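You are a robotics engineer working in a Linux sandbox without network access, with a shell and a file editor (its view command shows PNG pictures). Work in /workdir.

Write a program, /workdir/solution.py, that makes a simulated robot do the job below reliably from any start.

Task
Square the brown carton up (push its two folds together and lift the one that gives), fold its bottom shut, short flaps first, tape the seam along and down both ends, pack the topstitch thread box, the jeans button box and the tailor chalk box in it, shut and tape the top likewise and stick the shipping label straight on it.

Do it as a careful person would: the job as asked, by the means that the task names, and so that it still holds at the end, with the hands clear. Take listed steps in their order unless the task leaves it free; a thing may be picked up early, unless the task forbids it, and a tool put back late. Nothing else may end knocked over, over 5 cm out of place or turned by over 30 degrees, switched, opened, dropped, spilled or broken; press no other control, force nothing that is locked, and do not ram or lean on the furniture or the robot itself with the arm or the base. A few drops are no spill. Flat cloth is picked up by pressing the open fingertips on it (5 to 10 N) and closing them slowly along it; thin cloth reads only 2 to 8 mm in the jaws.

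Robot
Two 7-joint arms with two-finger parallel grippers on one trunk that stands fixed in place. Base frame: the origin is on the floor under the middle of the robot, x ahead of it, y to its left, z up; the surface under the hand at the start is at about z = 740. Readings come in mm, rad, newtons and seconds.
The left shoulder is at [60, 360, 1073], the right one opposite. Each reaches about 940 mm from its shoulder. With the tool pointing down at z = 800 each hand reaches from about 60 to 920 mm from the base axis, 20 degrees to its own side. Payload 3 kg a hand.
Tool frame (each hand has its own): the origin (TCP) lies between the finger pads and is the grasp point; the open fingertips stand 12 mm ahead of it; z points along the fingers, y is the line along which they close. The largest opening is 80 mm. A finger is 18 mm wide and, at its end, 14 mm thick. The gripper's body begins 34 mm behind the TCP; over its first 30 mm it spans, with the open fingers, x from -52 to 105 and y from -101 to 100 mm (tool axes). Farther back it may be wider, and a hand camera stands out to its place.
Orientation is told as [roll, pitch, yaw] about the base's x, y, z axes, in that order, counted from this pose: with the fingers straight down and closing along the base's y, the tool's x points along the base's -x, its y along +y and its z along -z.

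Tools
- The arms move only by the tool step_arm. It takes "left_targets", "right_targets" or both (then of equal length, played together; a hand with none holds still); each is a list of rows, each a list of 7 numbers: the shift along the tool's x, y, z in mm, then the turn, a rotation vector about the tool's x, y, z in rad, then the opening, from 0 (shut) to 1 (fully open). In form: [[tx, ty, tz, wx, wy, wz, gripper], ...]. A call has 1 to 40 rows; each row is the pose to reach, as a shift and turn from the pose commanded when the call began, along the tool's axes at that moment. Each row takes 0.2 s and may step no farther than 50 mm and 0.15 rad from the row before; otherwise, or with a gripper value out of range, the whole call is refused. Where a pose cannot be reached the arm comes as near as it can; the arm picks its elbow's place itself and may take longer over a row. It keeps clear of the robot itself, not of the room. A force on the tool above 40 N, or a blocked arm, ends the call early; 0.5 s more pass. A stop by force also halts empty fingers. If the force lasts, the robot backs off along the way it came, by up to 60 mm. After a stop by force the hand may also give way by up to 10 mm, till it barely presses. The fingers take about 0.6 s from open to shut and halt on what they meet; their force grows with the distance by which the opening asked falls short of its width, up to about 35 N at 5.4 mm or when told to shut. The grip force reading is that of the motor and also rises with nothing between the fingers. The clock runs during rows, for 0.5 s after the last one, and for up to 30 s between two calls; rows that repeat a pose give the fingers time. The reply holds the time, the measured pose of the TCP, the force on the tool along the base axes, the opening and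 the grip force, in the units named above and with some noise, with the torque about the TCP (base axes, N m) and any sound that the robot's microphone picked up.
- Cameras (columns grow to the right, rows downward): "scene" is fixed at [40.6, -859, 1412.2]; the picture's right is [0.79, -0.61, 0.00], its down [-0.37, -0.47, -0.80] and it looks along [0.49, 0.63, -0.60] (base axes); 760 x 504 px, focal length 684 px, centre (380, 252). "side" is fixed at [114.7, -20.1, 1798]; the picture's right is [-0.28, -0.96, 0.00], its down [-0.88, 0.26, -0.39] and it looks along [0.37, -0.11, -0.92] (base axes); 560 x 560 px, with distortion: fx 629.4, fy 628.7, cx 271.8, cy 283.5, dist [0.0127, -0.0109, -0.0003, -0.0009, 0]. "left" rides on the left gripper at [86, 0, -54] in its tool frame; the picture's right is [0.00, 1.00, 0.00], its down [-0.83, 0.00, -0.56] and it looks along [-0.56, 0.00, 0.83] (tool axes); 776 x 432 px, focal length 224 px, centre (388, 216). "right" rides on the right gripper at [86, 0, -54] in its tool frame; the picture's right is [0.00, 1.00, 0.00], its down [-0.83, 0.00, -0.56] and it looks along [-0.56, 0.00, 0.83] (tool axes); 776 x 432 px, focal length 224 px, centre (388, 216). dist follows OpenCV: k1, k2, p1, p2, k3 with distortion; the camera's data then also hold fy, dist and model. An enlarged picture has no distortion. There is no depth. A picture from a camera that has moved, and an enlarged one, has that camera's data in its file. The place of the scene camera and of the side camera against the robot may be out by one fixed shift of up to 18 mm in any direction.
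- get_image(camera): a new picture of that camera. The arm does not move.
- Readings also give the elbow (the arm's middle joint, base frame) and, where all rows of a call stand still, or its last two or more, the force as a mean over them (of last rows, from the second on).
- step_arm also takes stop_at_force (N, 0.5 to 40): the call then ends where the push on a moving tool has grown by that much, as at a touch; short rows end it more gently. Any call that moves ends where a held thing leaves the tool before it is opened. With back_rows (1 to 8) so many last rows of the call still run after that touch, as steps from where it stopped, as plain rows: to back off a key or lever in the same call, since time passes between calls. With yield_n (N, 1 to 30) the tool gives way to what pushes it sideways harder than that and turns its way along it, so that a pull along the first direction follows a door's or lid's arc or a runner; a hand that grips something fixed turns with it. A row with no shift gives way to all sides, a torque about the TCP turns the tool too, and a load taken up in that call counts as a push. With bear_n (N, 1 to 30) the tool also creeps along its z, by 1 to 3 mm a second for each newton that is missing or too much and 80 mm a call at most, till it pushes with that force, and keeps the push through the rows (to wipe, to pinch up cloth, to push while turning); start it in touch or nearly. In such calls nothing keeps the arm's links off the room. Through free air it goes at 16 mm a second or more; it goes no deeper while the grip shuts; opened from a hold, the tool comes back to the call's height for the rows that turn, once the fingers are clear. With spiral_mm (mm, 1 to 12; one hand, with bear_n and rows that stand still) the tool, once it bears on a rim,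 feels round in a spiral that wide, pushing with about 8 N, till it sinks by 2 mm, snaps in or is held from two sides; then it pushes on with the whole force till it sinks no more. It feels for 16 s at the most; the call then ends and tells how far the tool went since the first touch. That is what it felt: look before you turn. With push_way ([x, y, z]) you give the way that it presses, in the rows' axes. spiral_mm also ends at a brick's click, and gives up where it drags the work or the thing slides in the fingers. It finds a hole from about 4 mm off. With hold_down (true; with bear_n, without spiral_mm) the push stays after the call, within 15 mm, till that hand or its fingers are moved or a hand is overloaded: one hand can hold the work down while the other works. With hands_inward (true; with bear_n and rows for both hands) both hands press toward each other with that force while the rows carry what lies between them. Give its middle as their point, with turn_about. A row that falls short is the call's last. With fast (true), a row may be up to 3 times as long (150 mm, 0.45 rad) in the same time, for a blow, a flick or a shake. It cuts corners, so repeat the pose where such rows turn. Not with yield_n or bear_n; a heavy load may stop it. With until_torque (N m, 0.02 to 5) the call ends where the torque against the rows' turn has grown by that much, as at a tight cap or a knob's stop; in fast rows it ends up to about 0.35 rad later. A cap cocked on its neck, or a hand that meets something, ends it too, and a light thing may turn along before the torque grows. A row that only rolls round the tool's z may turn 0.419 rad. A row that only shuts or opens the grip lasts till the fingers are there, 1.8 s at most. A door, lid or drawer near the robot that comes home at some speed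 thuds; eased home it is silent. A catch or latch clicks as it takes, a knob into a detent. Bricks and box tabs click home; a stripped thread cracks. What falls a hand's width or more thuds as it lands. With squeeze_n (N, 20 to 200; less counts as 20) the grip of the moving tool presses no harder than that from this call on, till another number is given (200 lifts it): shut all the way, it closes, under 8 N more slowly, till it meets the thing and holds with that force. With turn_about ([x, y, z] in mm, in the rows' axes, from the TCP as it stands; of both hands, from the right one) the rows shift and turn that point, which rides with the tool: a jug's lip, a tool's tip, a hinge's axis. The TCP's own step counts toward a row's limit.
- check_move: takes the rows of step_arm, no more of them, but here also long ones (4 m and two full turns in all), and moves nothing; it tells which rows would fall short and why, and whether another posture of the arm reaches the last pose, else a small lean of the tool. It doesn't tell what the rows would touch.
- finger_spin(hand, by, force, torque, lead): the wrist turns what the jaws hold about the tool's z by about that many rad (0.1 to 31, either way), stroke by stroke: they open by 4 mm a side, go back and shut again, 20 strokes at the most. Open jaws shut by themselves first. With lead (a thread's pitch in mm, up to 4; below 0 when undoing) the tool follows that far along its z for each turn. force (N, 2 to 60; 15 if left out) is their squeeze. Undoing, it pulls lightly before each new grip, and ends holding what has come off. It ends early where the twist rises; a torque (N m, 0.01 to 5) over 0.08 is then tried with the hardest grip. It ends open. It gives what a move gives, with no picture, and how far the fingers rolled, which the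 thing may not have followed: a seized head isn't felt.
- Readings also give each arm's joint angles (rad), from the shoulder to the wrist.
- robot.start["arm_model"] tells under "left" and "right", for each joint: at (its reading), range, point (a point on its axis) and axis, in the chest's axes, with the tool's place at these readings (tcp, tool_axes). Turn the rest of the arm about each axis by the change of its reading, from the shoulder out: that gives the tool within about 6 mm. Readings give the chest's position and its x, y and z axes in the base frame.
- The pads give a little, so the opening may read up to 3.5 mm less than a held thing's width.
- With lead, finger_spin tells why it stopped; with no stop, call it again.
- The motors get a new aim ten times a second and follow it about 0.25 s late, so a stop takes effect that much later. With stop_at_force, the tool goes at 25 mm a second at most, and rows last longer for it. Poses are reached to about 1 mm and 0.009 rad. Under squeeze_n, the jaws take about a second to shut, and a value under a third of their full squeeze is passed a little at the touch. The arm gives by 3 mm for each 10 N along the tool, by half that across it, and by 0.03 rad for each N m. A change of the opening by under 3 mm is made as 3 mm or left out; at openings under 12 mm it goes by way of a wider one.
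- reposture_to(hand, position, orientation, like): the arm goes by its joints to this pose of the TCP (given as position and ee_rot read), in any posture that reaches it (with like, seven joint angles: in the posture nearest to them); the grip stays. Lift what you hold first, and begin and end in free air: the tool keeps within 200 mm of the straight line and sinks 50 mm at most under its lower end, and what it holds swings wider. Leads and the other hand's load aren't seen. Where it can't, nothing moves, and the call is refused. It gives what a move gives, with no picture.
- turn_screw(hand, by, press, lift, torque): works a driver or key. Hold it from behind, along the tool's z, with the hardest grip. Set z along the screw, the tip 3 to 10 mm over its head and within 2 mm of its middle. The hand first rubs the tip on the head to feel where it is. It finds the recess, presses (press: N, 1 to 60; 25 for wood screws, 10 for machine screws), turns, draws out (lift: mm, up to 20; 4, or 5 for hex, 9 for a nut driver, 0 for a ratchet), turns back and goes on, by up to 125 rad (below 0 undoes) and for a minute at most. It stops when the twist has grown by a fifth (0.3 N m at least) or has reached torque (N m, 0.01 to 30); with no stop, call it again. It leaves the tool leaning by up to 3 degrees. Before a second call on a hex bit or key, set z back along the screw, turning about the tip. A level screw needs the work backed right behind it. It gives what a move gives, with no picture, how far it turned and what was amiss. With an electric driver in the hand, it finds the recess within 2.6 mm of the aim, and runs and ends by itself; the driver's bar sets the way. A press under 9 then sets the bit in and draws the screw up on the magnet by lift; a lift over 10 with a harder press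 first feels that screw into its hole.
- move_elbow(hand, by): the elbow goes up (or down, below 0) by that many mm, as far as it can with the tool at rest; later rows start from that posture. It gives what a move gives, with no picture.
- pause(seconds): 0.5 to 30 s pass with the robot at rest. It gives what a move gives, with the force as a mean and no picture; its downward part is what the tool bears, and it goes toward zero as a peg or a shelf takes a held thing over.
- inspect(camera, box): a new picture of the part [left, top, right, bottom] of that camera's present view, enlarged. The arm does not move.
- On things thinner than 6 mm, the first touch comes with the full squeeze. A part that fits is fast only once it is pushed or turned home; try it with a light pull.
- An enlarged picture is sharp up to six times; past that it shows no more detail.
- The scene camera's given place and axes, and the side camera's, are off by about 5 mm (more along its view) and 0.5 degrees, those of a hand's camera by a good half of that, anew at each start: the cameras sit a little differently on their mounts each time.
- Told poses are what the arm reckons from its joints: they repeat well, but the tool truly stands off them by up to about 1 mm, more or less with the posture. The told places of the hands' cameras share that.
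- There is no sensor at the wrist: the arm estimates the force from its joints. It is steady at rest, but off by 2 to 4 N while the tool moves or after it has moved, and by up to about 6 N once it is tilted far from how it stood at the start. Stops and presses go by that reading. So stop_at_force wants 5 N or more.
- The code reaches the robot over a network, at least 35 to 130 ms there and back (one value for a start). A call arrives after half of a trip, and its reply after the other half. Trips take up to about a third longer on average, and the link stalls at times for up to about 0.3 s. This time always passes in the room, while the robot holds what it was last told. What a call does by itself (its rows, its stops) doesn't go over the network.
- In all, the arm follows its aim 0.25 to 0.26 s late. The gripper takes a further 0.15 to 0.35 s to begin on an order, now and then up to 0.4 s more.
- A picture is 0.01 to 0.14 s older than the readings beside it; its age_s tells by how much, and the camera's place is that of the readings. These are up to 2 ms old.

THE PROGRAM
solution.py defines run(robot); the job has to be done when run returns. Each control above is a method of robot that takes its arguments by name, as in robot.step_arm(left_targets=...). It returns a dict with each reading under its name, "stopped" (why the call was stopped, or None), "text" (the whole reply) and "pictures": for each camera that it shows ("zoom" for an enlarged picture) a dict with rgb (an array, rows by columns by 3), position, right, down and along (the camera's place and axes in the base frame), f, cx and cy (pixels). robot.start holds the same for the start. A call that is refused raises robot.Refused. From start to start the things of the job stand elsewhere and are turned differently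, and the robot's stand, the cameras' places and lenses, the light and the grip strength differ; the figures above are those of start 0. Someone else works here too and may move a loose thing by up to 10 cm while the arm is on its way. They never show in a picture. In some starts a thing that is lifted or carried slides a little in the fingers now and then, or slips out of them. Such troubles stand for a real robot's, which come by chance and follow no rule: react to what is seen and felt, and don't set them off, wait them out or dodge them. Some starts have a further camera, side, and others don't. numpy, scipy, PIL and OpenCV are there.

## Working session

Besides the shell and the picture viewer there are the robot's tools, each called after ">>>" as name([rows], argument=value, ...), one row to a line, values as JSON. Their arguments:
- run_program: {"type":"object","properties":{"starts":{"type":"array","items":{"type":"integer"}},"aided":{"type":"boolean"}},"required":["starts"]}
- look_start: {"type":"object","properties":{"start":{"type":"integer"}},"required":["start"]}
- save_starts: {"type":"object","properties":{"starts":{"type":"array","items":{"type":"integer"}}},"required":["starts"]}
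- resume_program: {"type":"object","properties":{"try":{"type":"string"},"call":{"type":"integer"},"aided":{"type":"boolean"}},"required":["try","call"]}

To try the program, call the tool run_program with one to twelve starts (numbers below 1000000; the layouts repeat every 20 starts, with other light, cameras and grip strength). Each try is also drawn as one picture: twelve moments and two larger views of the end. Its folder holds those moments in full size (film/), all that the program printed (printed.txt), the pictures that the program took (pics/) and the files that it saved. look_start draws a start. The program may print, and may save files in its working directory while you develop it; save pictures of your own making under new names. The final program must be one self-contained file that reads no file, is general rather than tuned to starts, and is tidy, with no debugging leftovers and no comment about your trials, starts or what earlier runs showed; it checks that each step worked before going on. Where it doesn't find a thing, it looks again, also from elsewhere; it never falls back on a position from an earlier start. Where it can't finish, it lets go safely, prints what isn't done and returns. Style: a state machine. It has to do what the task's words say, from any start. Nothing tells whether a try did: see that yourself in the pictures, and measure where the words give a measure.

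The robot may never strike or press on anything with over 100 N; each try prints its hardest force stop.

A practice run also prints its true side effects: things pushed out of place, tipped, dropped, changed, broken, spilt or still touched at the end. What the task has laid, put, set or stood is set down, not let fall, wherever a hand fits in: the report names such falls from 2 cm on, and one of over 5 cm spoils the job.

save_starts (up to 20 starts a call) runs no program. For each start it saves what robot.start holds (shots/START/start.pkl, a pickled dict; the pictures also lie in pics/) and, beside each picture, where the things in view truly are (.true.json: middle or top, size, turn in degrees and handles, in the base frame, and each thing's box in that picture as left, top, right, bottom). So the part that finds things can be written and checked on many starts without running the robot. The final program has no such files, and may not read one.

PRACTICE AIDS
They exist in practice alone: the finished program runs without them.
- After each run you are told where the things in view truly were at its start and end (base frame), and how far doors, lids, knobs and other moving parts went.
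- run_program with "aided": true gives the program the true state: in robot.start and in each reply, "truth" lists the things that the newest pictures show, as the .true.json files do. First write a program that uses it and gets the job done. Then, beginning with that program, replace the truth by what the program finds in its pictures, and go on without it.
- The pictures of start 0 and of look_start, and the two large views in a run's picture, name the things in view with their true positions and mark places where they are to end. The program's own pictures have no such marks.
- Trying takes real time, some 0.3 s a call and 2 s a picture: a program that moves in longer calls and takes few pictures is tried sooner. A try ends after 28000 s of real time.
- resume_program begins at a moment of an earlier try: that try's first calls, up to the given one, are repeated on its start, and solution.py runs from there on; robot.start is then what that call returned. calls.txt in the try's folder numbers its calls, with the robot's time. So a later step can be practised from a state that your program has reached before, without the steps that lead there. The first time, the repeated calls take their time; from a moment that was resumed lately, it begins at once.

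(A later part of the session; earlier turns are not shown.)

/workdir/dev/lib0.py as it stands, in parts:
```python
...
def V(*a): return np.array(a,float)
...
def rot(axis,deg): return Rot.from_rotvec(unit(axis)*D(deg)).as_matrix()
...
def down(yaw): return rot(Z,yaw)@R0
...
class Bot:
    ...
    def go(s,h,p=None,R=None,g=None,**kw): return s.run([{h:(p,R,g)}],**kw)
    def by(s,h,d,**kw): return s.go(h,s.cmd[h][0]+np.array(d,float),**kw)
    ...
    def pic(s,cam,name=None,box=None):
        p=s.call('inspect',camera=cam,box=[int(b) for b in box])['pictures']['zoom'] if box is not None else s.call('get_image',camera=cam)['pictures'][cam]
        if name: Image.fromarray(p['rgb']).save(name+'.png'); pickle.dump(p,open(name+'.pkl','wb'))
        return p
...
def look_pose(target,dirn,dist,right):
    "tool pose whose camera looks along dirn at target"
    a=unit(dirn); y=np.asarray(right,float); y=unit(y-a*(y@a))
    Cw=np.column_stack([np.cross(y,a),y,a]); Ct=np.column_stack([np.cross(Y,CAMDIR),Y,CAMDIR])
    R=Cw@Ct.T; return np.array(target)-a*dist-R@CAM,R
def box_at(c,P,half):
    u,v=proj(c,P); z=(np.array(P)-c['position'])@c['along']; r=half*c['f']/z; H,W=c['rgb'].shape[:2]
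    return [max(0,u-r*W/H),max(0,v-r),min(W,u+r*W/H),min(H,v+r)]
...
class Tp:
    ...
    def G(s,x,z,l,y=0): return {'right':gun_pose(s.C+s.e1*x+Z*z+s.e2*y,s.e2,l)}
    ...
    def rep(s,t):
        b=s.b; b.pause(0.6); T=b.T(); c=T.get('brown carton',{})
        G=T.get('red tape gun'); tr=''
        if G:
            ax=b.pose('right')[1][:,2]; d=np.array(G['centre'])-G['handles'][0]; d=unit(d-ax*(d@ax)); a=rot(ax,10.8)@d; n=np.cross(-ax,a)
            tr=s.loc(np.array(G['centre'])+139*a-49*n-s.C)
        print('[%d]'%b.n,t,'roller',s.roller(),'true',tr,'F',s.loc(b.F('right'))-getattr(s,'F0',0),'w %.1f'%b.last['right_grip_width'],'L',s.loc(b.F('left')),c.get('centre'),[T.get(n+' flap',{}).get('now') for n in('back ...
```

View /workdir/v/a.png

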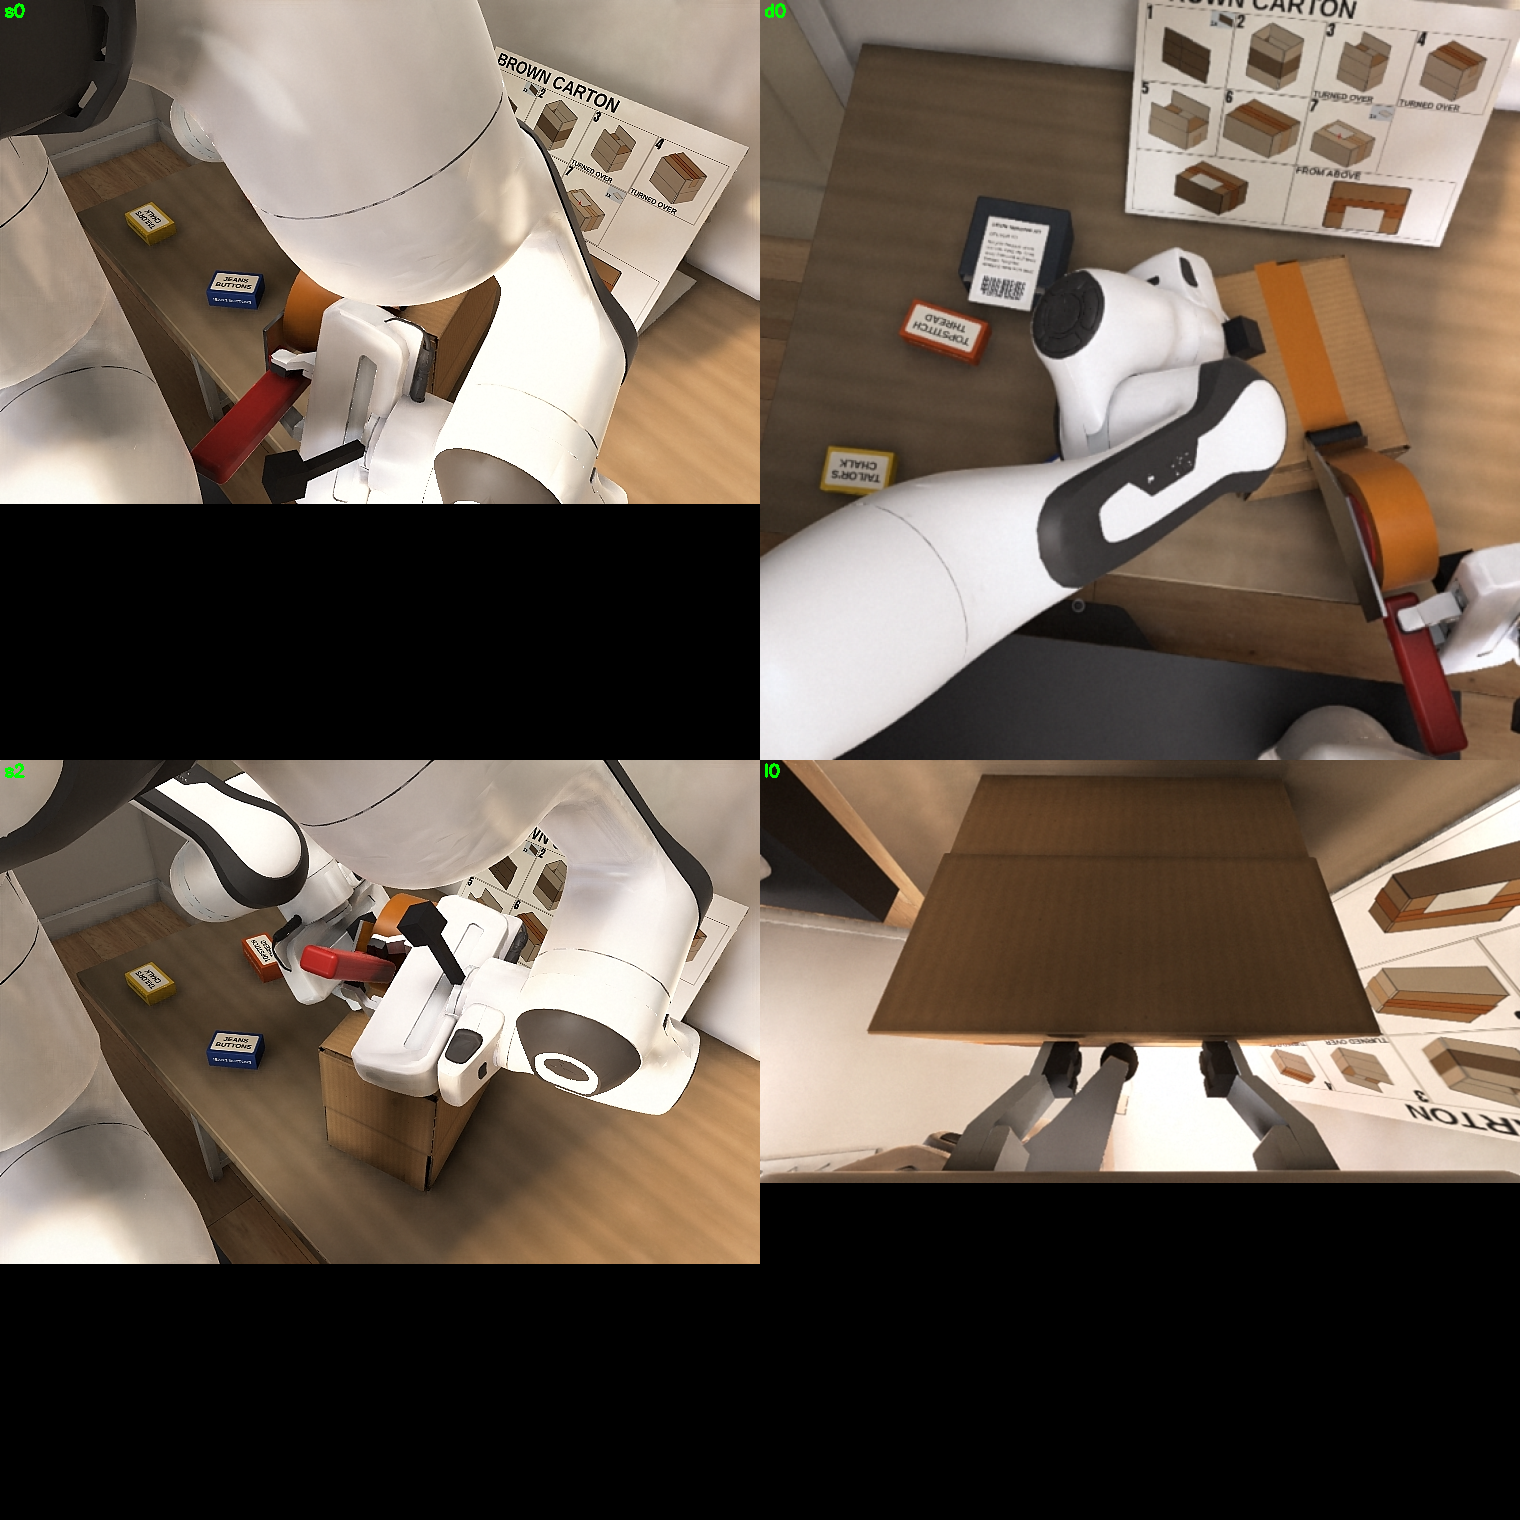

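```bash
cd /workdir
cat > dev/e23.py <<'E'
def run(robot):
    b=Bot(robot); t=Tp(b,V(476,-259,919)); C,e1,e2=t.C,t.e1,t.e2
    Rl=rot(e1,-35)@down(-70); pl=C+e1*10+e2*66-Rl[:,2]*12+Z*5
    b.run([t.G(-90,11,20)])
    b.go('left',pl+Z*60+e2*30,Rl,0.7); b.go('left',pl+Z*8,v=10); b.go('left',pl-Z*9,v=3); t.rep('held'); t.F0=V(0,0,0); L=48
    for x,z,l in ((-110,10,35),(-120,8,L),(-124,2,L),(-124,-10,L),(-122,-30,L),(-122,-50,L)): b.run([t.G(x,z,l)],v=4,w=0.05); t.rep('go')
    c=b.pic('scene','s0'); b.pic('scene','s1',box_at(c,C-e1*110,90)); c=b.pic('side','d0'); b.pic('side','d1',box_at(c,C-e1*110,90))
    for x,l in ((-122,40),(-124,32),(-127,24),(-130,16),(-133,8)): b.run([t.G(x,-50,l)],v=4,w=0.03); t.rep('tilt %d'%l)
    c=b.pic('scene','s2'); b.pic('scene','s3',box_at(c,C-e1*110,90))
    b.run([t.G(-165,-55,8)],v=4); t.rep('away');  b.pic('scene','s4',box_at(c,C-e1*110,90)); b.pic('right','r0')
E
dev/mk e23.py
```

```text
(no output)
```

>>> resume_program(try="031_start7", call=201, aided=true)

```text
start 7: the program ran to its end; ended at 377 s after 15 calls; force stops 1, the hardest at 44 N; side effects: kit carton back bottom is still touched; kit gun is still touched; picture: runs/033_start7/film.png
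truly, at the start (base frame, mm): brown carton middle [485.0, -200.0, 742.0], turned -90.0 degrees; topstitch thread box middle [515.0, 164.0, 757.0], turned 78.0 degrees; brown carton inside top [440.0, -200.0, 818.0], turned -90.0 degrees; jeans button box middle [348.0, -5.0, 755.0], turned -48.0 degrees; tailor chalk box middle [327.0, 236.0, 752.0], turned 91.0 degrees; shipping label middle [595.0, 80.0, 815.0], turned -90.0 degrees; label feeder middle [621.0, 80.0, 777.0], turned -90.0 degrees; brown carton back top flap middle [574.0, -350.0, 751.0], turned to 0.0 degrees (shut 90.0, open 0.0); brown carton front top flap middle [574.0, -200.0, 742.0], turned to 0.0 degrees (shut 90.0, open 0.0); brown carton left top flap middle [570.0, -165.0, 748.0], turned to 0.0 degrees (shut 90.0, open 0.0); brown carton back wall middle [485.0, -350.0, 751.0], turned to 178.0 degrees (shut 90.0, open 0.0); carton leaflet middle [814.0, -250.0, 873.0], turned -90.0 degrees; brown carton right top flap middle [570.0, -385.0, 744.0], turned to -0.0 degrees (shut 90.0, open 0.0); brown carton left wall middle [485.0, -165.0, 748.0], turned to 2.0 degrees (shut 90.0, open 0.0); brown carton right wall middle [485.0, -385.0, 744.0], turned to 2.0 degrees (shut 90.0, open 0.0); brown carton back bottom flap middle [396.0, -350.0, 751.0], turned to 0.0 degrees (shut 90.0, open 0.0)
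truly, at the end (base frame, mm): brown carton middle [508.0, -331.0, 866.0], turned 21.0 degrees; topstitch thread box middle [515.0, 164.0, 757.0], turned 78.0 degrees; brown carton inside top [480.0, -260.0, 911.0], turned 21.0 degrees; jeans button box middle [348.0, -5.0, 755.0], turned -48.0 degrees; tailor chalk box middle [327.0, 236.0, 752.0], turned 91.0 degrees; shipping label middle [595.0, 88.0, 815.0], turned -93.0 degrees; brown carton back bottom flap middle [472.0, -221.0, 917.0], turned to 90.5 degrees (shut 90.0, open 0.0); brown carton back wall middle [458.0, -186.0, 866.0], turned to 92.6 degrees (shut 90.0, open 0.0); red tape gun middle [292.0, -326.0, 1036.0], turned 19.0 degrees; brown carton right bottom flap middle [552.0, -230.0, 907.0], turned to 99.6 degrees (shut 90.0, open 0.0); brown carton front bottom flap middle [494.0, -296.0, 917.0], turned to 90.6 degrees (shut 90.0, open 0.0); brown carton left bottom flap middle [414.0, -287.0, 906.0], turned to 100.7 degrees (shut 90.0, open 0.0); brown carton right wall middle [587.0, -218.0, 866.0], turned to 87.4 degrees (shut 90.0, open 0.0); brown carton back top flap middle [458.0, -185.0, 778.0], turned to -0.5 degrees (shut 90.0, open 0.0); brown carton left wall middle [379.0, -299.0, 866.0], turned to 87.4 degrees (shut 90.0, open 0.0); brown carton right top flap middle [587.0, -218.0, 782.0], turned to -0.0 degrees (shut 90.0, open 0.0)
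truly, parts that move: brown carton back top flap turns from 90 (shut) to 0 (open) degrees: 0 at the start, -0.6 to 1 on the way, -0.5 at the end; brown carton front top flap turns from 90 (shut) to 0 (open) degrees: 0 at the start, 0 to 0 on the way, 0 at the end; brown carton left top flap turns from 90 (shut) to 0 (open) degrees: 0 at the start, 0 to 0 on the way, 0 at the end; brown carton back wall turns from 90 (shut) to 0 (open) degrees: 178 at the start, 92.6 to 178 on the way, 92.6 at the end; brown carton right top flap turns from 90 (shut) to 0 (open) degrees: -0 at the start, -0 to -0 on the way, -0 at the end; brown carton left wall turns from 90 (shut) to 0 (open) degrees: 2 at the start, 2 to 87.4 on the way, 87.4 at the end; brown carton right wall turns from 90 (shut) to 0 (open) degrees: 2 at the start, 2 to 87.4 on the way, 87.4 at the end; brown carton back bottom flap turns from 90 (shut) to 0 (open) degrees: 0 at the start, 0 to 90.6 on the way, 90.5 at the end
[5] held roller [-89.4   0.3  14. ] true [-88.3   0.1  13.6] F [-0.3  2.6 10.8] w 22.0 L [-3.4  4.  17. ] [500.0, -334.0, 866.0] [90.6, 90.6]
  [6] ['heard: rip']
[7] go roller [-106.8   -0.    12.3] true [-102.6    0.3   14.4] F [2.2 2.5 2.1] w 22.1 L [-3.6  3.9 17.1] [500.0, -334.0, 866.0] [90.6, 90.6]
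[9] go roller [-118.9   -0.4   10.1] true [-116.1   -0.    12. ] F [-2.   2.9  3.2] w 22.1 L [-3.3  3.6 17. ] [500.0, -334.0, 866.0] [90.5, 90.6]
[11] go roller [-127.8    0.2   -1.9] true [-127.2    0.3   -1.1] F [-2.2  1.7 -6. ] w 21.8 L [-3.4  3.9 17.1] [500.0, -334.0, 866.0] [90.5, 90.6]
  [12] ['heard: rip']
[13] go roller [-126.1   -0.4   -5.9] true [-124.8   -0.6   -5.2] F [-14.2   3.   13.9] w 21.8 L [ 1.2  1.1 18.4] [502.0, -333.0, 866.0] [90.5, 90.6]
  [14] ['stopped in row 4 (right hand): the force on the tool passed its limit at 44 N (the readings are from after the stop); the commanded pose is now the me']
[14] t=377 ABORT | L [ 465.4 -184.5  933.9] [-0.2  2.   1.6] 55 R [ 247.4 -342.3 1054.4] [ 0.1  1.8 -6.2] 22 | [508.0, -331.0, 866.0] 21.0 90 bbf=90 fbf=91 lbf=101 lw=87 rbf=100
[-1.517, -0.55, 2.447, 1.972, 1.401, 0.393, -1.34] [-0.176, -0.278, -0.52, 2.772, 0.606, 2.028, -0.4]
aborted
```

```bash
cd /workdir; cat > dev/e23.py <<'E'
def run(robot):
    b=Bot(robot); t=Tp(b,V(476,-259,919)); C,e1,e2=t.C,t.e1,t.e2
    Rl=rot(e1,-35)@down(-70); pl=C+e1*10+e2*66-Rl[:,2]*12+Z*5
    b.run([t.G(-90,11,20)])
    b.go('left',pl+Z*60+e2*30,Rl,0.7); b.go('left',pl+Z*8,v=10); b.go('left',pl-Z*9,v=3); t.rep('held'); t.F0=V(0,0,0); L=48
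    for x,z,l in ((-110,10,20),(-125,12,35),(-134,6,L),(-134,-8,L),(-134,-20,L),(-128,-20,L),(-124,-20,L),(-124,-24,L),(-124,-28,L),(-124,-36,L),(-124,-50,L)): b.run([t.G(x,z,l)],v=4,w=0.05); t.rep('go %d %d'%(x,z))
    b.by('left',Z*40,v=10); b.by('left',e2*140+Z*60); P=C-e1*114-Z*25
    p,R=look_pose(P,-e2*0.85-Z*0.4+e1*0.3,250,e1); b.go('left',p+Z*40,R); b.go('left',p); c=b.pic('left','l0'); b.pic('left','l1',box_at(c,P,60))
    for i,(x,l) in enumerate(((-126,40),(-128,32),(-131,24),(-134,16),(-137,8))): b.run([t.G(x,-50,l)],v=4,w=0.03); t.rep('tilt %d'%l); b.pic('left','m%d'%i,box_at(c,P,60))
E
dev/mk e23.py
```

```text
(no output)
```

>>> resume_program(try="031_start7", call=201, aided=true)

```text
start 7: the program ran to its end; ended at 416 s after 48 calls; force stops 0; side effects: kit gun is still touched; picture: runs/034_start7/film.png
truly, at the start (base frame, mm): brown carton middle [485.0, -200.0, 742.0], turned -90.0 degrees; topstitch thread box middle [515.0, 164.0, 757.0], turned 78.0 degrees; brown carton inside top [440.0, -200.0, 818.0], turned -90.0 degrees; jeans button box middle [348.0, -5.0, 755.0], turned -48.0 degrees; tailor chalk box middle [327.0, 236.0, 752.0], turned 91.0 degrees; shipping label middle [595.0, 80.0, 815.0], turned -90.0 degrees; label feeder middle [621.0, 80.0, 777.0], turned -90.0 degrees; brown carton back top flap middle [574.0, -350.0, 751.0], turned to 0.0 degrees (shut 90.0, open 0.0); brown carton front top flap middle [574.0, -200.0, 742.0], turned to 0.0 degrees (shut 90.0, open 0.0); brown carton left top flap middle [570.0, -165.0, 748.0], turned to 0.0 degrees (shut 90.0, open 0.0); brown carton back wall middle [485.0, -350.0, 751.0], turned to 178.0 degrees (shut 90.0, open 0.0); carton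 leaflet middle [814.0, -250.0, 873.0], turned -90.0 degrees; brown carton right top flap middle [570.0, -385.0, 744.0], turned to -0.0 degrees (shut 90.0, open 0.0); brown carton left wall middle [485.0, -165.0, 748.0], turned to 2.0 degrees (shut 90.0, open 0.0); brown carton right wall middle [485.0, -385.0, 744.0], turned to 2.0 degrees (shut 90.0, open 0.0); brown carton back bottom flap middle [396.0, -350.0, 751.0], turned to 0.0 degrees (shut 90.0, open 0.0)
truly, at the end (base frame, mm): brown carton middle [531.0, -324.0, 866.0], turned 22.0 degrees; topstitch thread box middle [515.0, 164.0, 757.0], turned 78.0 degrees; brown carton inside top [503.0, -253.0, 911.0], turned 22.0 degrees; jeans button box middle [348.0, -5.0, 755.0], turned -48.0 degrees; tailor chalk box middle [327.0, 236.0, 752.0], turned 91.0 degrees; shipping label middle [595.0, 88.0, 815.0], turned -93.0 degrees; red tape gun middle [377.0, -296.0, 1012.0], turned 19.0 degrees; brown carton left bottom flap middle [437.0, -280.0, 906.0], turned to 100.5 degrees (shut 90.0, open 0.0); brown carton left wall middle [402.0, -292.0, 866.0], turned to 87.4 degrees (shut 90.0, open 0.0); brown carton front bottom flap middle [517.0, -288.0, 917.0], turned to 90.5 degrees (shut 90.0, open 0.0); brown carton back bottom flap middle [495.0, -214.0, 917.0], turned to 90.5 degrees (shut 90.0, open 0.0); brown carton back wall middle [481.0, -179.0, 866.0], turned to 92.6 degrees (shut 90.0, open 0.0); brown carton left top flap middle [402.0, -292.0, 782.0], turned to 0.0 degrees (shut 90.0, open 0.0); brown carton right bottom flap middle [574.0, -223.0, 907.0], turned to 99.4 degrees (shut 90.0, open 0.0); brown carton back top flap middle [481.0, -179.0, 778.0], turned to -0.1 degrees (shut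 90.0, open 0.0); brown carton front top flap middle [531.0, -323.0, 778.0], turned to 1.4 degrees (shut 90.0, open 0.0)
truly, parts that move: brown carton back top flap turns from 90 (shut) to 0 (open) degrees: 0 at the start, -0.7 to 1 on the way, -0.1 at the end; brown carton front top flap turns from 90 (shut) to 0 (open) degrees: 0 at the start, 0 to 1.4 on the way, 1.4 at the end; brown carton left top flap turns from 90 (shut) to 0 (open) degrees: 0 at the start, 0 to 0 on the way, 0 at the end; brown carton back wall turns from 90 (shut) to 0 (open) degrees: 178 at the start, 92.6 to 178 on the way, 92.6 at the end; brown carton right top flap turns from 90 (shut) to 0 (open) degrees: -0 at the start, -0 to -0 on the way, -0 at the end; brown carton left wall turns from 90 (shut) to 0 (open) degrees: 2 at the start, 2 to 87.4 on the way, 87.4 at the end; brown carton right wall turns from 90 (shut) to 0 (open) degrees: 2 at the start, 2 to 87.4 on the way, 87.4 at the end; brown carton back bottom flap turns from 90 (shut) to 0 (open) degrees: 0 at the start, 0 to 90.6 on the way, 90.5 at the end
10 10 roller [-104.5    0.4   13.8] true [-101.8    1.    13.7] F [3.2 2.4 9.8] w 22.1 L [-2.7  3.  17.2] [500.0, -334.0, 866.0] [90.6, 90.6]
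[9] go -125 12 roller [-124.8    0.1   10.9] true [-124.9    0.5   10.5] F [ 2.1  2.8 -5.9] w 22.0 L [-2.8  3.3 17.5] [500.0, -334.0, 866.0] [90.5, 90.6]
[11] go -134 6 roller [-134.7   -0.1    4.2] true [-133.7    0.5    5. ] F [ 0.5  2.5 -7.2] w 22.0 L [-2.8  3.2 17.4] [500.0, -334.0, 866.0] [90.5, 90.6]
[13] go -134 -8 roller [-134.5    0.4  -10.4] true [-133.9    0.5   -9.2] F [ 0.7  2.3 -6.4] w 22.0 L [-2.8  3.2 17.4] [500.0, -334.0, 866.0] [90.5, 90.6]
[15] go -134 -20 roller [-135.2    0.3  -21.4] true [-133.7    0.5  -21. ] F [ 0.7  2.6 -5.9] w 22.0 L [-2.8  3.2 17.4] [500.0, -334.0, 866.0] [90.5, 90.6]
[17] go -128 -20 roller [-130.2   -0.1  -23. ] true [-129.7    0.3  -22.8] F [-2.2  3.1 -6.2] w 22.0 L [-2.6  3.  17.3] [500.0, -334.0, 866.0] [90.5, 90.6]
  [18] ['heard: rip']
[19] go -124 -20 roller [-128.2   -0.8  -23.8] true [-129.    -0.8  -23.8] F [-4.7  3.4 -6.2] w 21.8 L [-1.2  1.7 16.7] [501.0, -334.0, 866.0] [90.5, 90.6]
[21] go -124 -24 roller [-127.7   -0.9  -27.3] true [-129.    -0.8  -27.8] F [-5.4  2.9 -5.3] w 22.0 L [-1.2  1.8 16.7] [501.0, -334.0, 866.0] [90.5, 90.5]
[23] go -124 -28 roller [-127.8   -0.8  -31. ] true [-129.    -0.8  -31.8] F [-4.7  2.7 -4.9] w 22.0 L [-1.2  2.  16.7] [501.0, -334.0, 866.0] [90.5, 90.5]
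  [24] ['heard: rip']
[25] go -124 -36 roller [-127.4   -0.8  -39.4] true [-129.    -0.9  -39.8] F [-5.   2.3 -4.4] w 22.0 L [-1.3  2.1 16.7] [501.0, -334.0, 866.0] [90.5, 90.5]
[27] go -124 -50 roller [-127.4   -0.9  -53.3] true [-128.4   -0.1  -53.7] F [-2.9  1.5 -4.9] w 22.1 L [-1.2  2.3 16.7] [501.0, -334.0, 866.0] [90.5, 90.5]
[35] tilt 40 roller [-126.4    0.2  -51.3] true [-126.     0.7  -51.5] F [ 0.7  2.5 -6.4] w 22.1 L [-0.8 -0.3 -0.4] [506.0, -333.0, 866.0] [90.5, 90.5]
[38] tilt 32 roller [-127.5   -1.1  -51.3] true [-129.1   -1.1  -52.4] F [ 0.7  3.1 -7.9] w 22.1 L [-2.5  1.3 -0.2] [506.0, -333.0, 866.0] [90.5, 90.5]
[41] tilt 24 roller [-130.9   -0.1  -51.4] true [-131.9    0.5  -52.1] F [ 0.1  1.8 -7.3] w 22.1 L [-0.8  1.9 -0.5] [510.0, -331.0, 866.0] [90.5, 90.5]
[44] tilt 16 roller [-133.4   -1.   -51.5] true [-132.7   -0.5  -52. ] F [-0.5  2.9 -6.5] w 22.1 L [ 0.3  1.3 -0.5] [520.0, -328.0, 866.0] [90.5, 90.5]
[47] tilt 8 roller [-135.8   -1.   -51.4] true [-136.2   -1.1  -51.2] F [-0.8  1.6 -5.6] w 22.1 L [-1.3  1.3  0.4] [531.0, -324.0, 866.0] [90.5, 90.5]
```

```bash
cd /workdir; dev/mont -c 2 -w 776 l0 l1 m0 m2 m3 m4
```

```text
/workdir/runs/034_start7 6
```

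View /workdir/v/a.png

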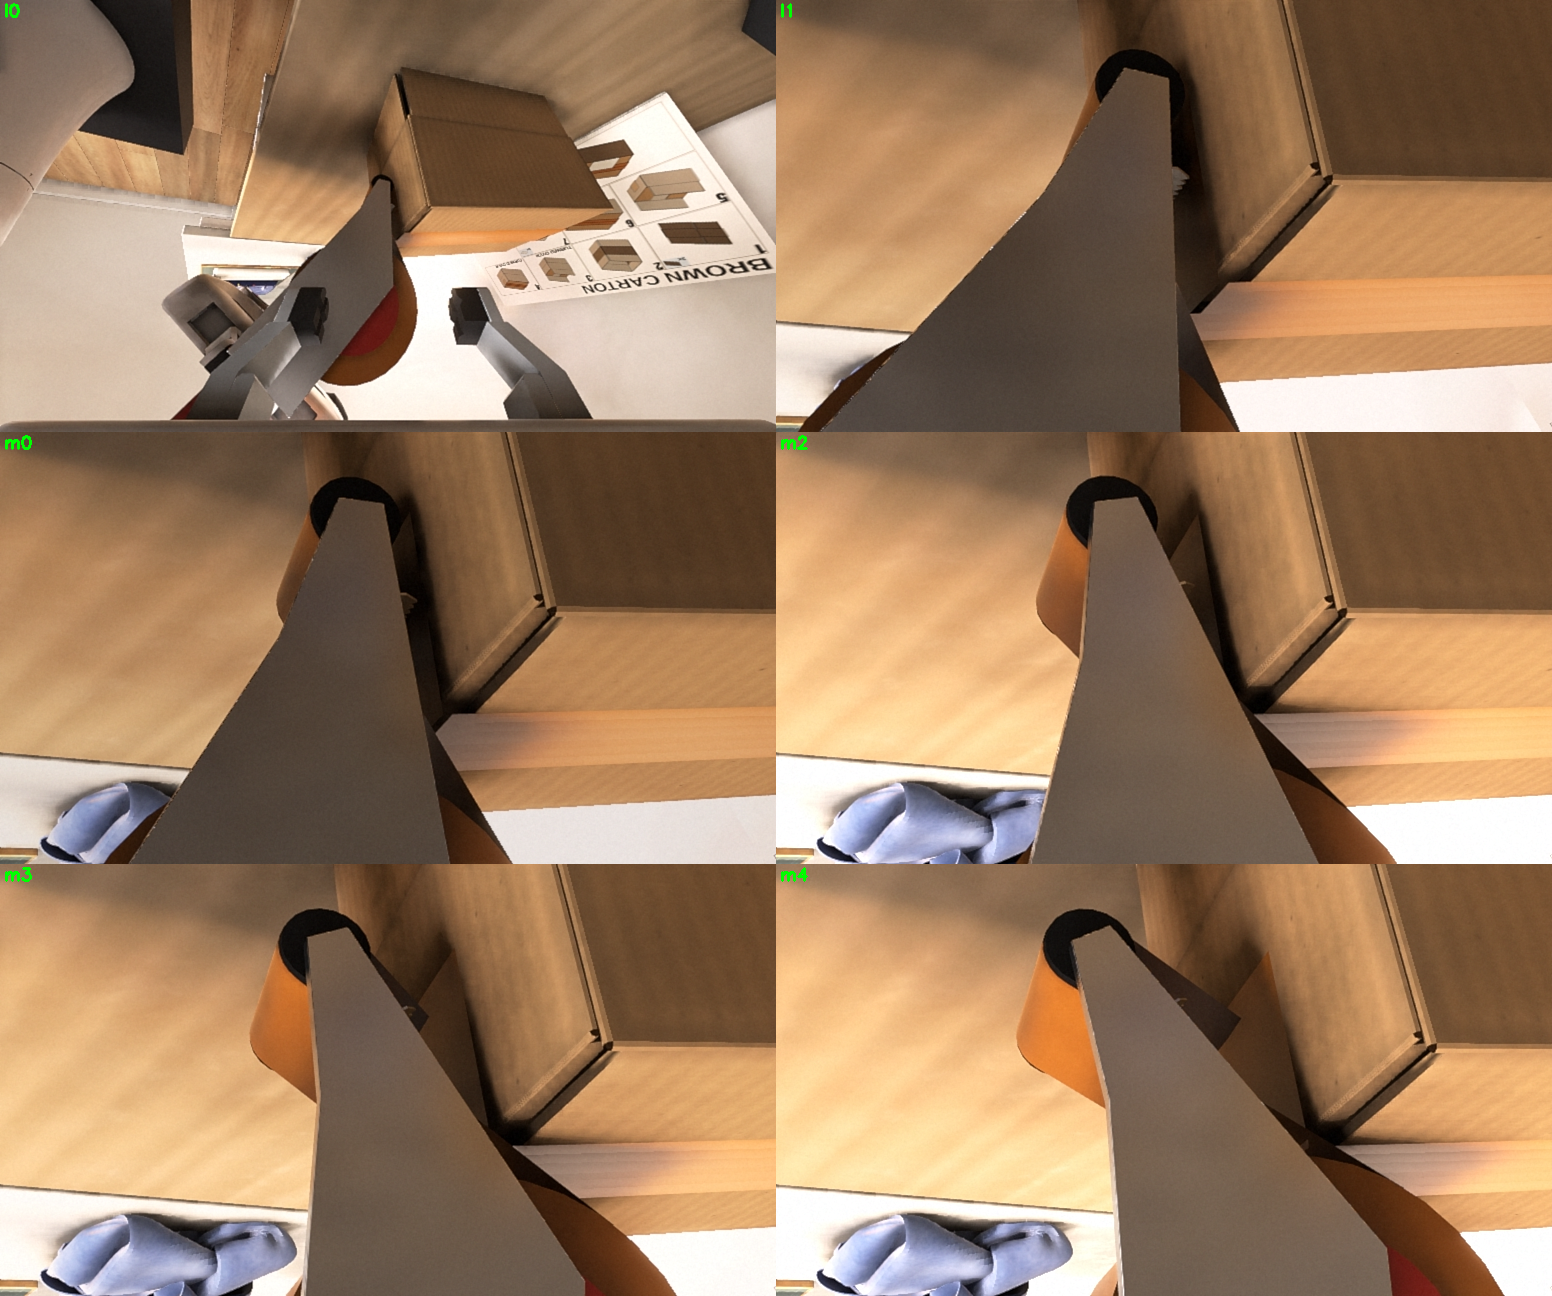

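```bash
cd /workdir
cat > dev/e23.py <<'E'
def run(robot):
    b=Bot(robot); t=Tp(b,V(476,-259,919)); C,e1,e2=t.C,t.e1,t.e2
    Rl=rot(e1,-35)@down(-70); pl=C+e1*10+e2*66-Rl[:,2]*12+Z*5
    b.run([t.G(-90,11,20)])
    b.go('left',pl+Z*60+e2*30,Rl,0.7); b.go('left',pl+Z*8,v=10); b.go('left',pl-Z*11,v=3); t.F0=V(0,2.5,-6); L=48
    b.run([t.G(x,z,l) for x,z,l in ((-110,10,20),(-125,12,35),(-134,6,L),(-134,-15,L),(-124,-15,L),(-124,-40,L))],v=4,w=0.05); t.rep('down')
    for x,l in ((-124,44),(-124,40),(-124,36),(-125,32),(-127,27),(-130,22),(-133,16)): b.run([t.G(x,-40,l)],v=4,w=0.03); t.rep('tilt %d'%l)
    b.run([t.G(-165,-45,30)],v=4); t.rep('away')
    b.by('left',Z*40,v=10); b.by('left',e2*140+Z*60); P=C-e1*114-Z*25
    p,R=look_pose(P,-e2*0.85-Z*0.4+e1*0.3,250,e1); b.go('left',p+Z*40,R); b.go('left',p); c=b.pic('left','l0'); b.pic('left','l1',box_at(c,P,60))
E
dev/mk e23.py
```

```text
(no output)
```

>>> resume_program(try="031_start7", call=201, aided=true)

```text
start 7: the program ran to its end; ended at 403 s after 29 calls; force stops 0; side effects: kit gun is still touched; picture: runs/035_start7/film.png
truly, at the start (base frame, mm): brown carton middle [485.0, -200.0, 742.0], turned -90.0 degrees; topstitch thread box middle [515.0, 164.0, 757.0], turned 78.0 degrees; brown carton inside top [440.0, -200.0, 818.0], turned -90.0 degrees; jeans button box middle [348.0, -5.0, 755.0], turned -48.0 degrees; tailor chalk box middle [327.0, 236.0, 752.0], turned 91.0 degrees; shipping label middle [595.0, 80.0, 815.0], turned -90.0 degrees; label feeder middle [621.0, 80.0, 777.0], turned -90.0 degrees; brown carton back top flap middle [574.0, -350.0, 751.0], turned to 0.0 degrees (shut 90.0, open 0.0); brown carton front top flap middle [574.0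, -200.0, 742.0], turned to 0.0 degrees (shut 90.0, open 0.0); brown carton left top flap middle [570.0, -165.0, 748.0], turned to 0.0 degrees (shut 90.0, open 0.0); brown carton back wall middle [485.0, -350.0, 751.0], turned to 178.0 degrees (shut 90.0, open 0.0); carton leaflet middle [814.0, -250.0, 873.0], turned -90.0 degrees; brown carton right top flap middle [570.0, -385.0, 744.0], turned to -0.0 degrees (shut 90.0, open 0.0); brown carton left wall middle [485.0, -165.0, 748.0], turned to 2.0 degrees (shut 90.0, open 0.0); brown carton right wall middle [485.0, -385.0, 744.0], turned to 2.0 degrees (shut 90.0, open 0.0); brown carton back bottom flap middle [396.0, -350.0, 751.0], turned to 0.0 degrees (shut 90.0, open 0.0)
truly, at the end (base frame, mm): brown carton middle [501.0, -333.0, 866.0], turned 20.0 degrees; topstitch thread box middle [515.0, 164.0, 757.0], turned 78.0 degrees; brown carton inside top [474.0, -261.0, 911.0], turned 20.0 degrees; jeans button box middle [348.0, -5.0, 755.0], turned -48.0 degrees; tailor chalk box middle [327.0, 236.0, 752.0], turned 91.0 degrees; shipping label middle [595.0, 88.0, 815.0], turned -93.0 degrees; red tape gun middle [297.0, -325.0, 1017.0], turned 19.0 degrees; brown carton left bottom flap middle [408.0, -287.0, 906.0], turned to 100.7 degrees (shut 90.0, open 0.0); brown carton left wall middle [372.0, -299.0, 866.0], turned to 87.5 degrees (shut 90.0, open 0.0); brown carton back bottom flap middle [467.0, -223.0, 917.0], turned to 90.5 degrees (shut 90.0, open 0.0); brown carton back wall middle [454.0, -187.0, 866.0], turned to 92.5 degrees (shut 90.0, open 0.0); brown carton front bottom flap middle [488.0, -298.0, 917.0], turned to 90.5 degrees (shut 90.0, open 0.0); brown carton left top flap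 middle [372.0, -299.0, 782.0], turned to 0.0 degrees (shut 90.0, open 0.0); brown carton back top flap middle [454.0, -187.0, 778.0], turned to 0.1 degrees (shut 90.0, open 0.0); brown carton right bottom flap middle [547.0, -233.0, 907.0], turned to 99.6 degrees (shut 90.0, open 0.0); brown carton right wall middle [582.0, -222.0, 866.0], turned to 87.5 degrees (shut 90.0, open 0.0)
truly, parts that move: brown carton back top flap turns from 90 (shut) to 0 (open) degrees: 0 at the start, -0.7 to 1 on the way, 0.1 at the end; brown carton front top flap turns from 90 (shut) to 0 (open) degrees: 0 at the start, 0 to 0 on the way, 0 at the end; brown carton left top flap turns from 90 (shut) to 0 (open) degrees: 0 at the start, 0 to 0 on the way, 0 at the end; brown carton back wall turns from 90 (shut) to 0 (open) degrees: 178 at the start, 92.5 to 178 on the way, 92.5 at the end; brown carton right top flap turns from 90 (shut) to 0 (open) degrees: -0 at the start, -0 to -0 on the way, -0 at the end; brown carton left wall turns from 90 (shut) to 0 (open) degrees: 2 at the start, 2 to 87.5 on the way, 87.5 at the end; brown carton right wall turns from 90 (shut) to 0 (open) degrees: 2 at the start, 2 to 87.5 on the way, 87.5 at the end; brown carton back bottom flap turns from 90 (shut) to 0 (open) degrees: 0 at the start, 0 to 90.6 on the way, 90.5 at the end
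  [5] ['heard: rip']
  [6] ['heard: rip, rip']
[7] down roller [-128.7   -0.9  -44.1] true [-129.    -0.9  -43.8] F [-4.1  0.5  0.6] w 22.1 L [-3.7  4.1 20.8] [500.0, -334.0, 866.0] [90.5, 90.6]
[9] tilt 44 roller [-128.4   -0.3  -44.1] true [-128.3    0.   -45. ] F [-4.1  0.2 -0.1] w 22.1 L [-3.9  4.5 20.9] [500.0, -334.0, 866.0] [90.5, 90.6]
  [10] ['heard: snap']
[11] tilt 40 roller [-128.4   -0.8  -43.3] true [-128.5   -0.2  -43.7] F [-4.6 -0.7 -1.4] w 22.1 L [-2.8  3.8 21.6] [500.0, -334.0, 866.0] [90.5, 90.6]
[13] tilt 36 roller [-129.1   -0.7  -43.2] true [-130.8   -0.3  -43.9] F [-4.5 -0.7 -1.9] w 22.1 L [-3.   3.1 21.7] [501.0, -334.0, 867.0] [90.5, 90.6]
[15] tilt 32 roller [-130.    -0.3  -42.9] true [-132.4   -0.6  -44.2] F [-4.2  0.5 -2.1] w 22.1 L [-2.9  3.2 22.5] [501.0, -334.0, 866.0] [90.5, 90.5]
[17] tilt 27 roller [-131.3   -0.3  -42.4] true [-133.1   -0.1  -42.7] F [-3.8 -0.8  0.2] w 22.1 L [-2.6  3.7 22.9] [501.0, -334.0, 866.0] [90.5, 90.5]
[19] tilt 22 roller [-132.4   -0.6  -41.8] true [-135.6   -0.9  -42.4] F [-2.7 -0.7 -1.4] w 22.1 L [-2.6  4.  22.1] [501.0, -334.0, 866.0] [90.5, 90.5]
[21] tilt 16 roller [-137.5   -0.4  -39.5] true [-139.9    0.3  -39.7] F [-7.4 -0.6  7.7] w 22.1 L [-2.5  3.7 21.8] [501.0, -334.0, 866.0] [90.5, 90.5]
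[23] away roller [-166.3   -0.6  -46.8] true [-169.4    0.3  -47.7] F [ 1.  -1.2 -1.2] w 22.1 L [-2.5  4.8 22.4] [501.0, -334.0, 866.0] [90.5, 90.5]
```

```bash
cd /workdir; dev/mont -c 2 -w 776 l0 l1
```

```text
/workdir/runs/035_start7 2
```

View /workdir/v/a.png

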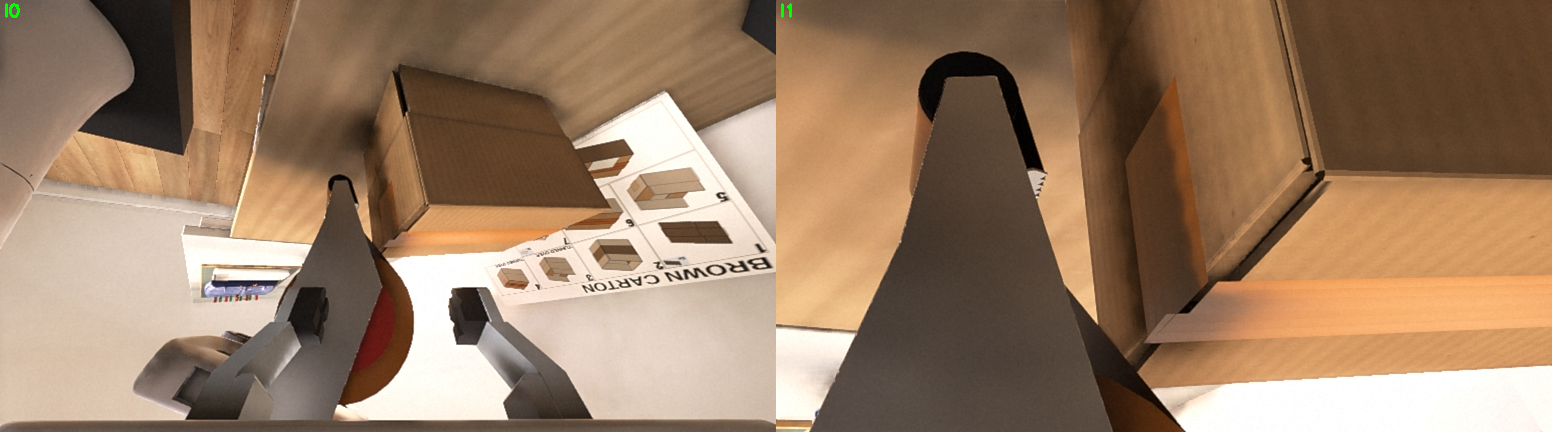

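```bash
cd /workdir
cat > dev/lay.py <<'E'
import json,glob,numpy as np
for s in range(20):
    T={}
    for f in glob.glob('/workdir/shots/%d/pics/*.true.json'%s):
        j=json.load(open(f))
        for t in (j if isinstance(j,list) else j.get('things',j.get('truth'))): T[t['name']]=t
    def g(n):
        t=T.get(n)
        return '%4d %4d %4d %4d'%(*t['centre'],t['yaw']) if t else ' '*19
    print('%2d'%s,'|'.join(g(n) for n in ('brown carton','red tape gun','label feeder','carton leaflet','topstitch thread box','jeans button box','tailor chalk box')), len(glob.glob('/workdir/shots/%d/pics/*side.png'%s)))
E
python3 dev/lay.py; cat dev/ik2.py | head -40
```

```text
 0  402 -168  742  -87|                   | 608  -15  777  -92|                   | 355  170  757  100| 499  115  755  -80| 446    3  752  171 1
 1  440 -229  742 -103| 545 -615  769   30| 635  128  777 -117| 797 -229  873  -89| 494   25  757 -117| 375  -14  755 -141| 469  181  752 -109 1
 2  460 -181  742  -90| 519 -621  769   10| 671   30  777  -90|                   | 519  -17  757  168| 390  -15  755   -4| 554  108  752  -10 1
 3  480  -55  742  -90|                   | 671  180  777  -90|                   | 483  117  757  -94| 332  104  755 -104| 342  305  752  -58 1
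 4  579 -286  742  -61|                   | 745  -36  777  -63|                   | 588   53  757   92| 459  -42  755  141| 472  129  752  -99 1
 5  434 -121  742 -110|                   | 537   98  777  -80| 798 -293  873  -96| 316   88  757    5| 504  209  755   -3| 340  180  752   -8 1
 6  429 -121  742  -84|                   | 675  111  777  -86|                   | 499  205  757  114| 325   55  755  -26| 364  217  752   80 1
 7  485 -200  742  -90|                   | 621   80  777  -90| 814 -250  873  -90| 515  164  757   78| 348   -5  755  -48| 327  236  752   91 1
 8  483 -200  742  -95|                   | 691   31  777  -92|                   | 549  104  757  -21| 470  -26  755  157| 404  185  752   96 1
 9  517 -285  742 -104|                   | 709   33  777  -81|                   | 574  -51  757 -120| 569  154  755  174| 427  -60  752   35 1
10  500 -113  742  -85|                   | 670  225  777  -88|                   | 535  148  757  100| 437   77  755  135| 547  289  752   53 1
11  439  -85  742    7| 530 -471  769    7|                   | 816 -162  873  -92| 520  358  757   53| 312  310  755  -33| 402  216  752  -90 1
12  450 -178  742  -75| 522 -518  769   14| 629   89  777  -94|                   | 414  174  757  166| 483   68  755  170| 375   71  752 -152 1
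13  456 -199  742  -86|                   | 644   91  777  -72|                   | 449  210  757   68| 384  -18  755 -118| 501    2  752  -92 1
14  561 -190  742  -69|                   | 832    9  777  -99|                   | 540  276  757  171| 565    9  755   25| 594  120  752  -63 1
15  400 -143  742  -80|                   |                   |                   | 429   66  757 -109| 625  154  755   99| 430  232  752 -172 1
16  471 -160  742  -63| 603 -482  769   21| 736  114  777  -84|                   | 575  242  757   43| 406   78  755   -1| 422  252  752   95 1
17  506  -98  742 -102|                   | 687   86  777 -109| 857 -273  873  -87| 537  105  757    3| 409  221  755  -33| 349   30  752 -172 1
18  346  -50  742  -87|                   | 621  200  777  -79| 733 -147  873  -94| 487  326  757   90| 377  271  755 -122| 394  134  752   82 1
19  434 -261  742  -71|                   |                   |                   | 506   96  757  133| 509  -16  755   13| 380   49  752  167 1
exec(open('/workdir/dev/lib0.py').read())
st=pickle.load(open('/workdir/shots/7/start.pkl','rb')); k=Kin(st,'left')
for x0,y0 in ((368,-195),(368,-150),(420,-195),(420,-260),(330,-195)):
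 for off in (30,45):
  for sy in (1,-1):
    R=frame(rot(Z,-off)@X,Z*sy); p=V(x0,y0,895); c=V(x0+117,y0,818)
    for yaw in (110,-70):
        c2=V(480,-260,868); P=[(p-R[:,2]*50+Z*100,R),(p-R[:,2]*50,R),(p,R)]
        for a in np.linspace(0,1,5)[1:]:
            M=rot(Y,90*a); P.append((c+Z*70+M@(p-c),M@R))
        for a in np.linspace(0,1,5)[1:]:
            M=rot(Z,yaw*a)@rot(Y,90); P.append((c+Z*70+(c2-c-Z*70)*a+M@(p-c),M@R))
        ok,m,Q=sweep(k,P,k.at); print(x0,y0,off,'camright' if R[1,0]<0 else 'camleft',yaw,ok,m,np.round(Q[2],1),np.round(Q[-1],1),k.fk(Q[1])[3][5])
```

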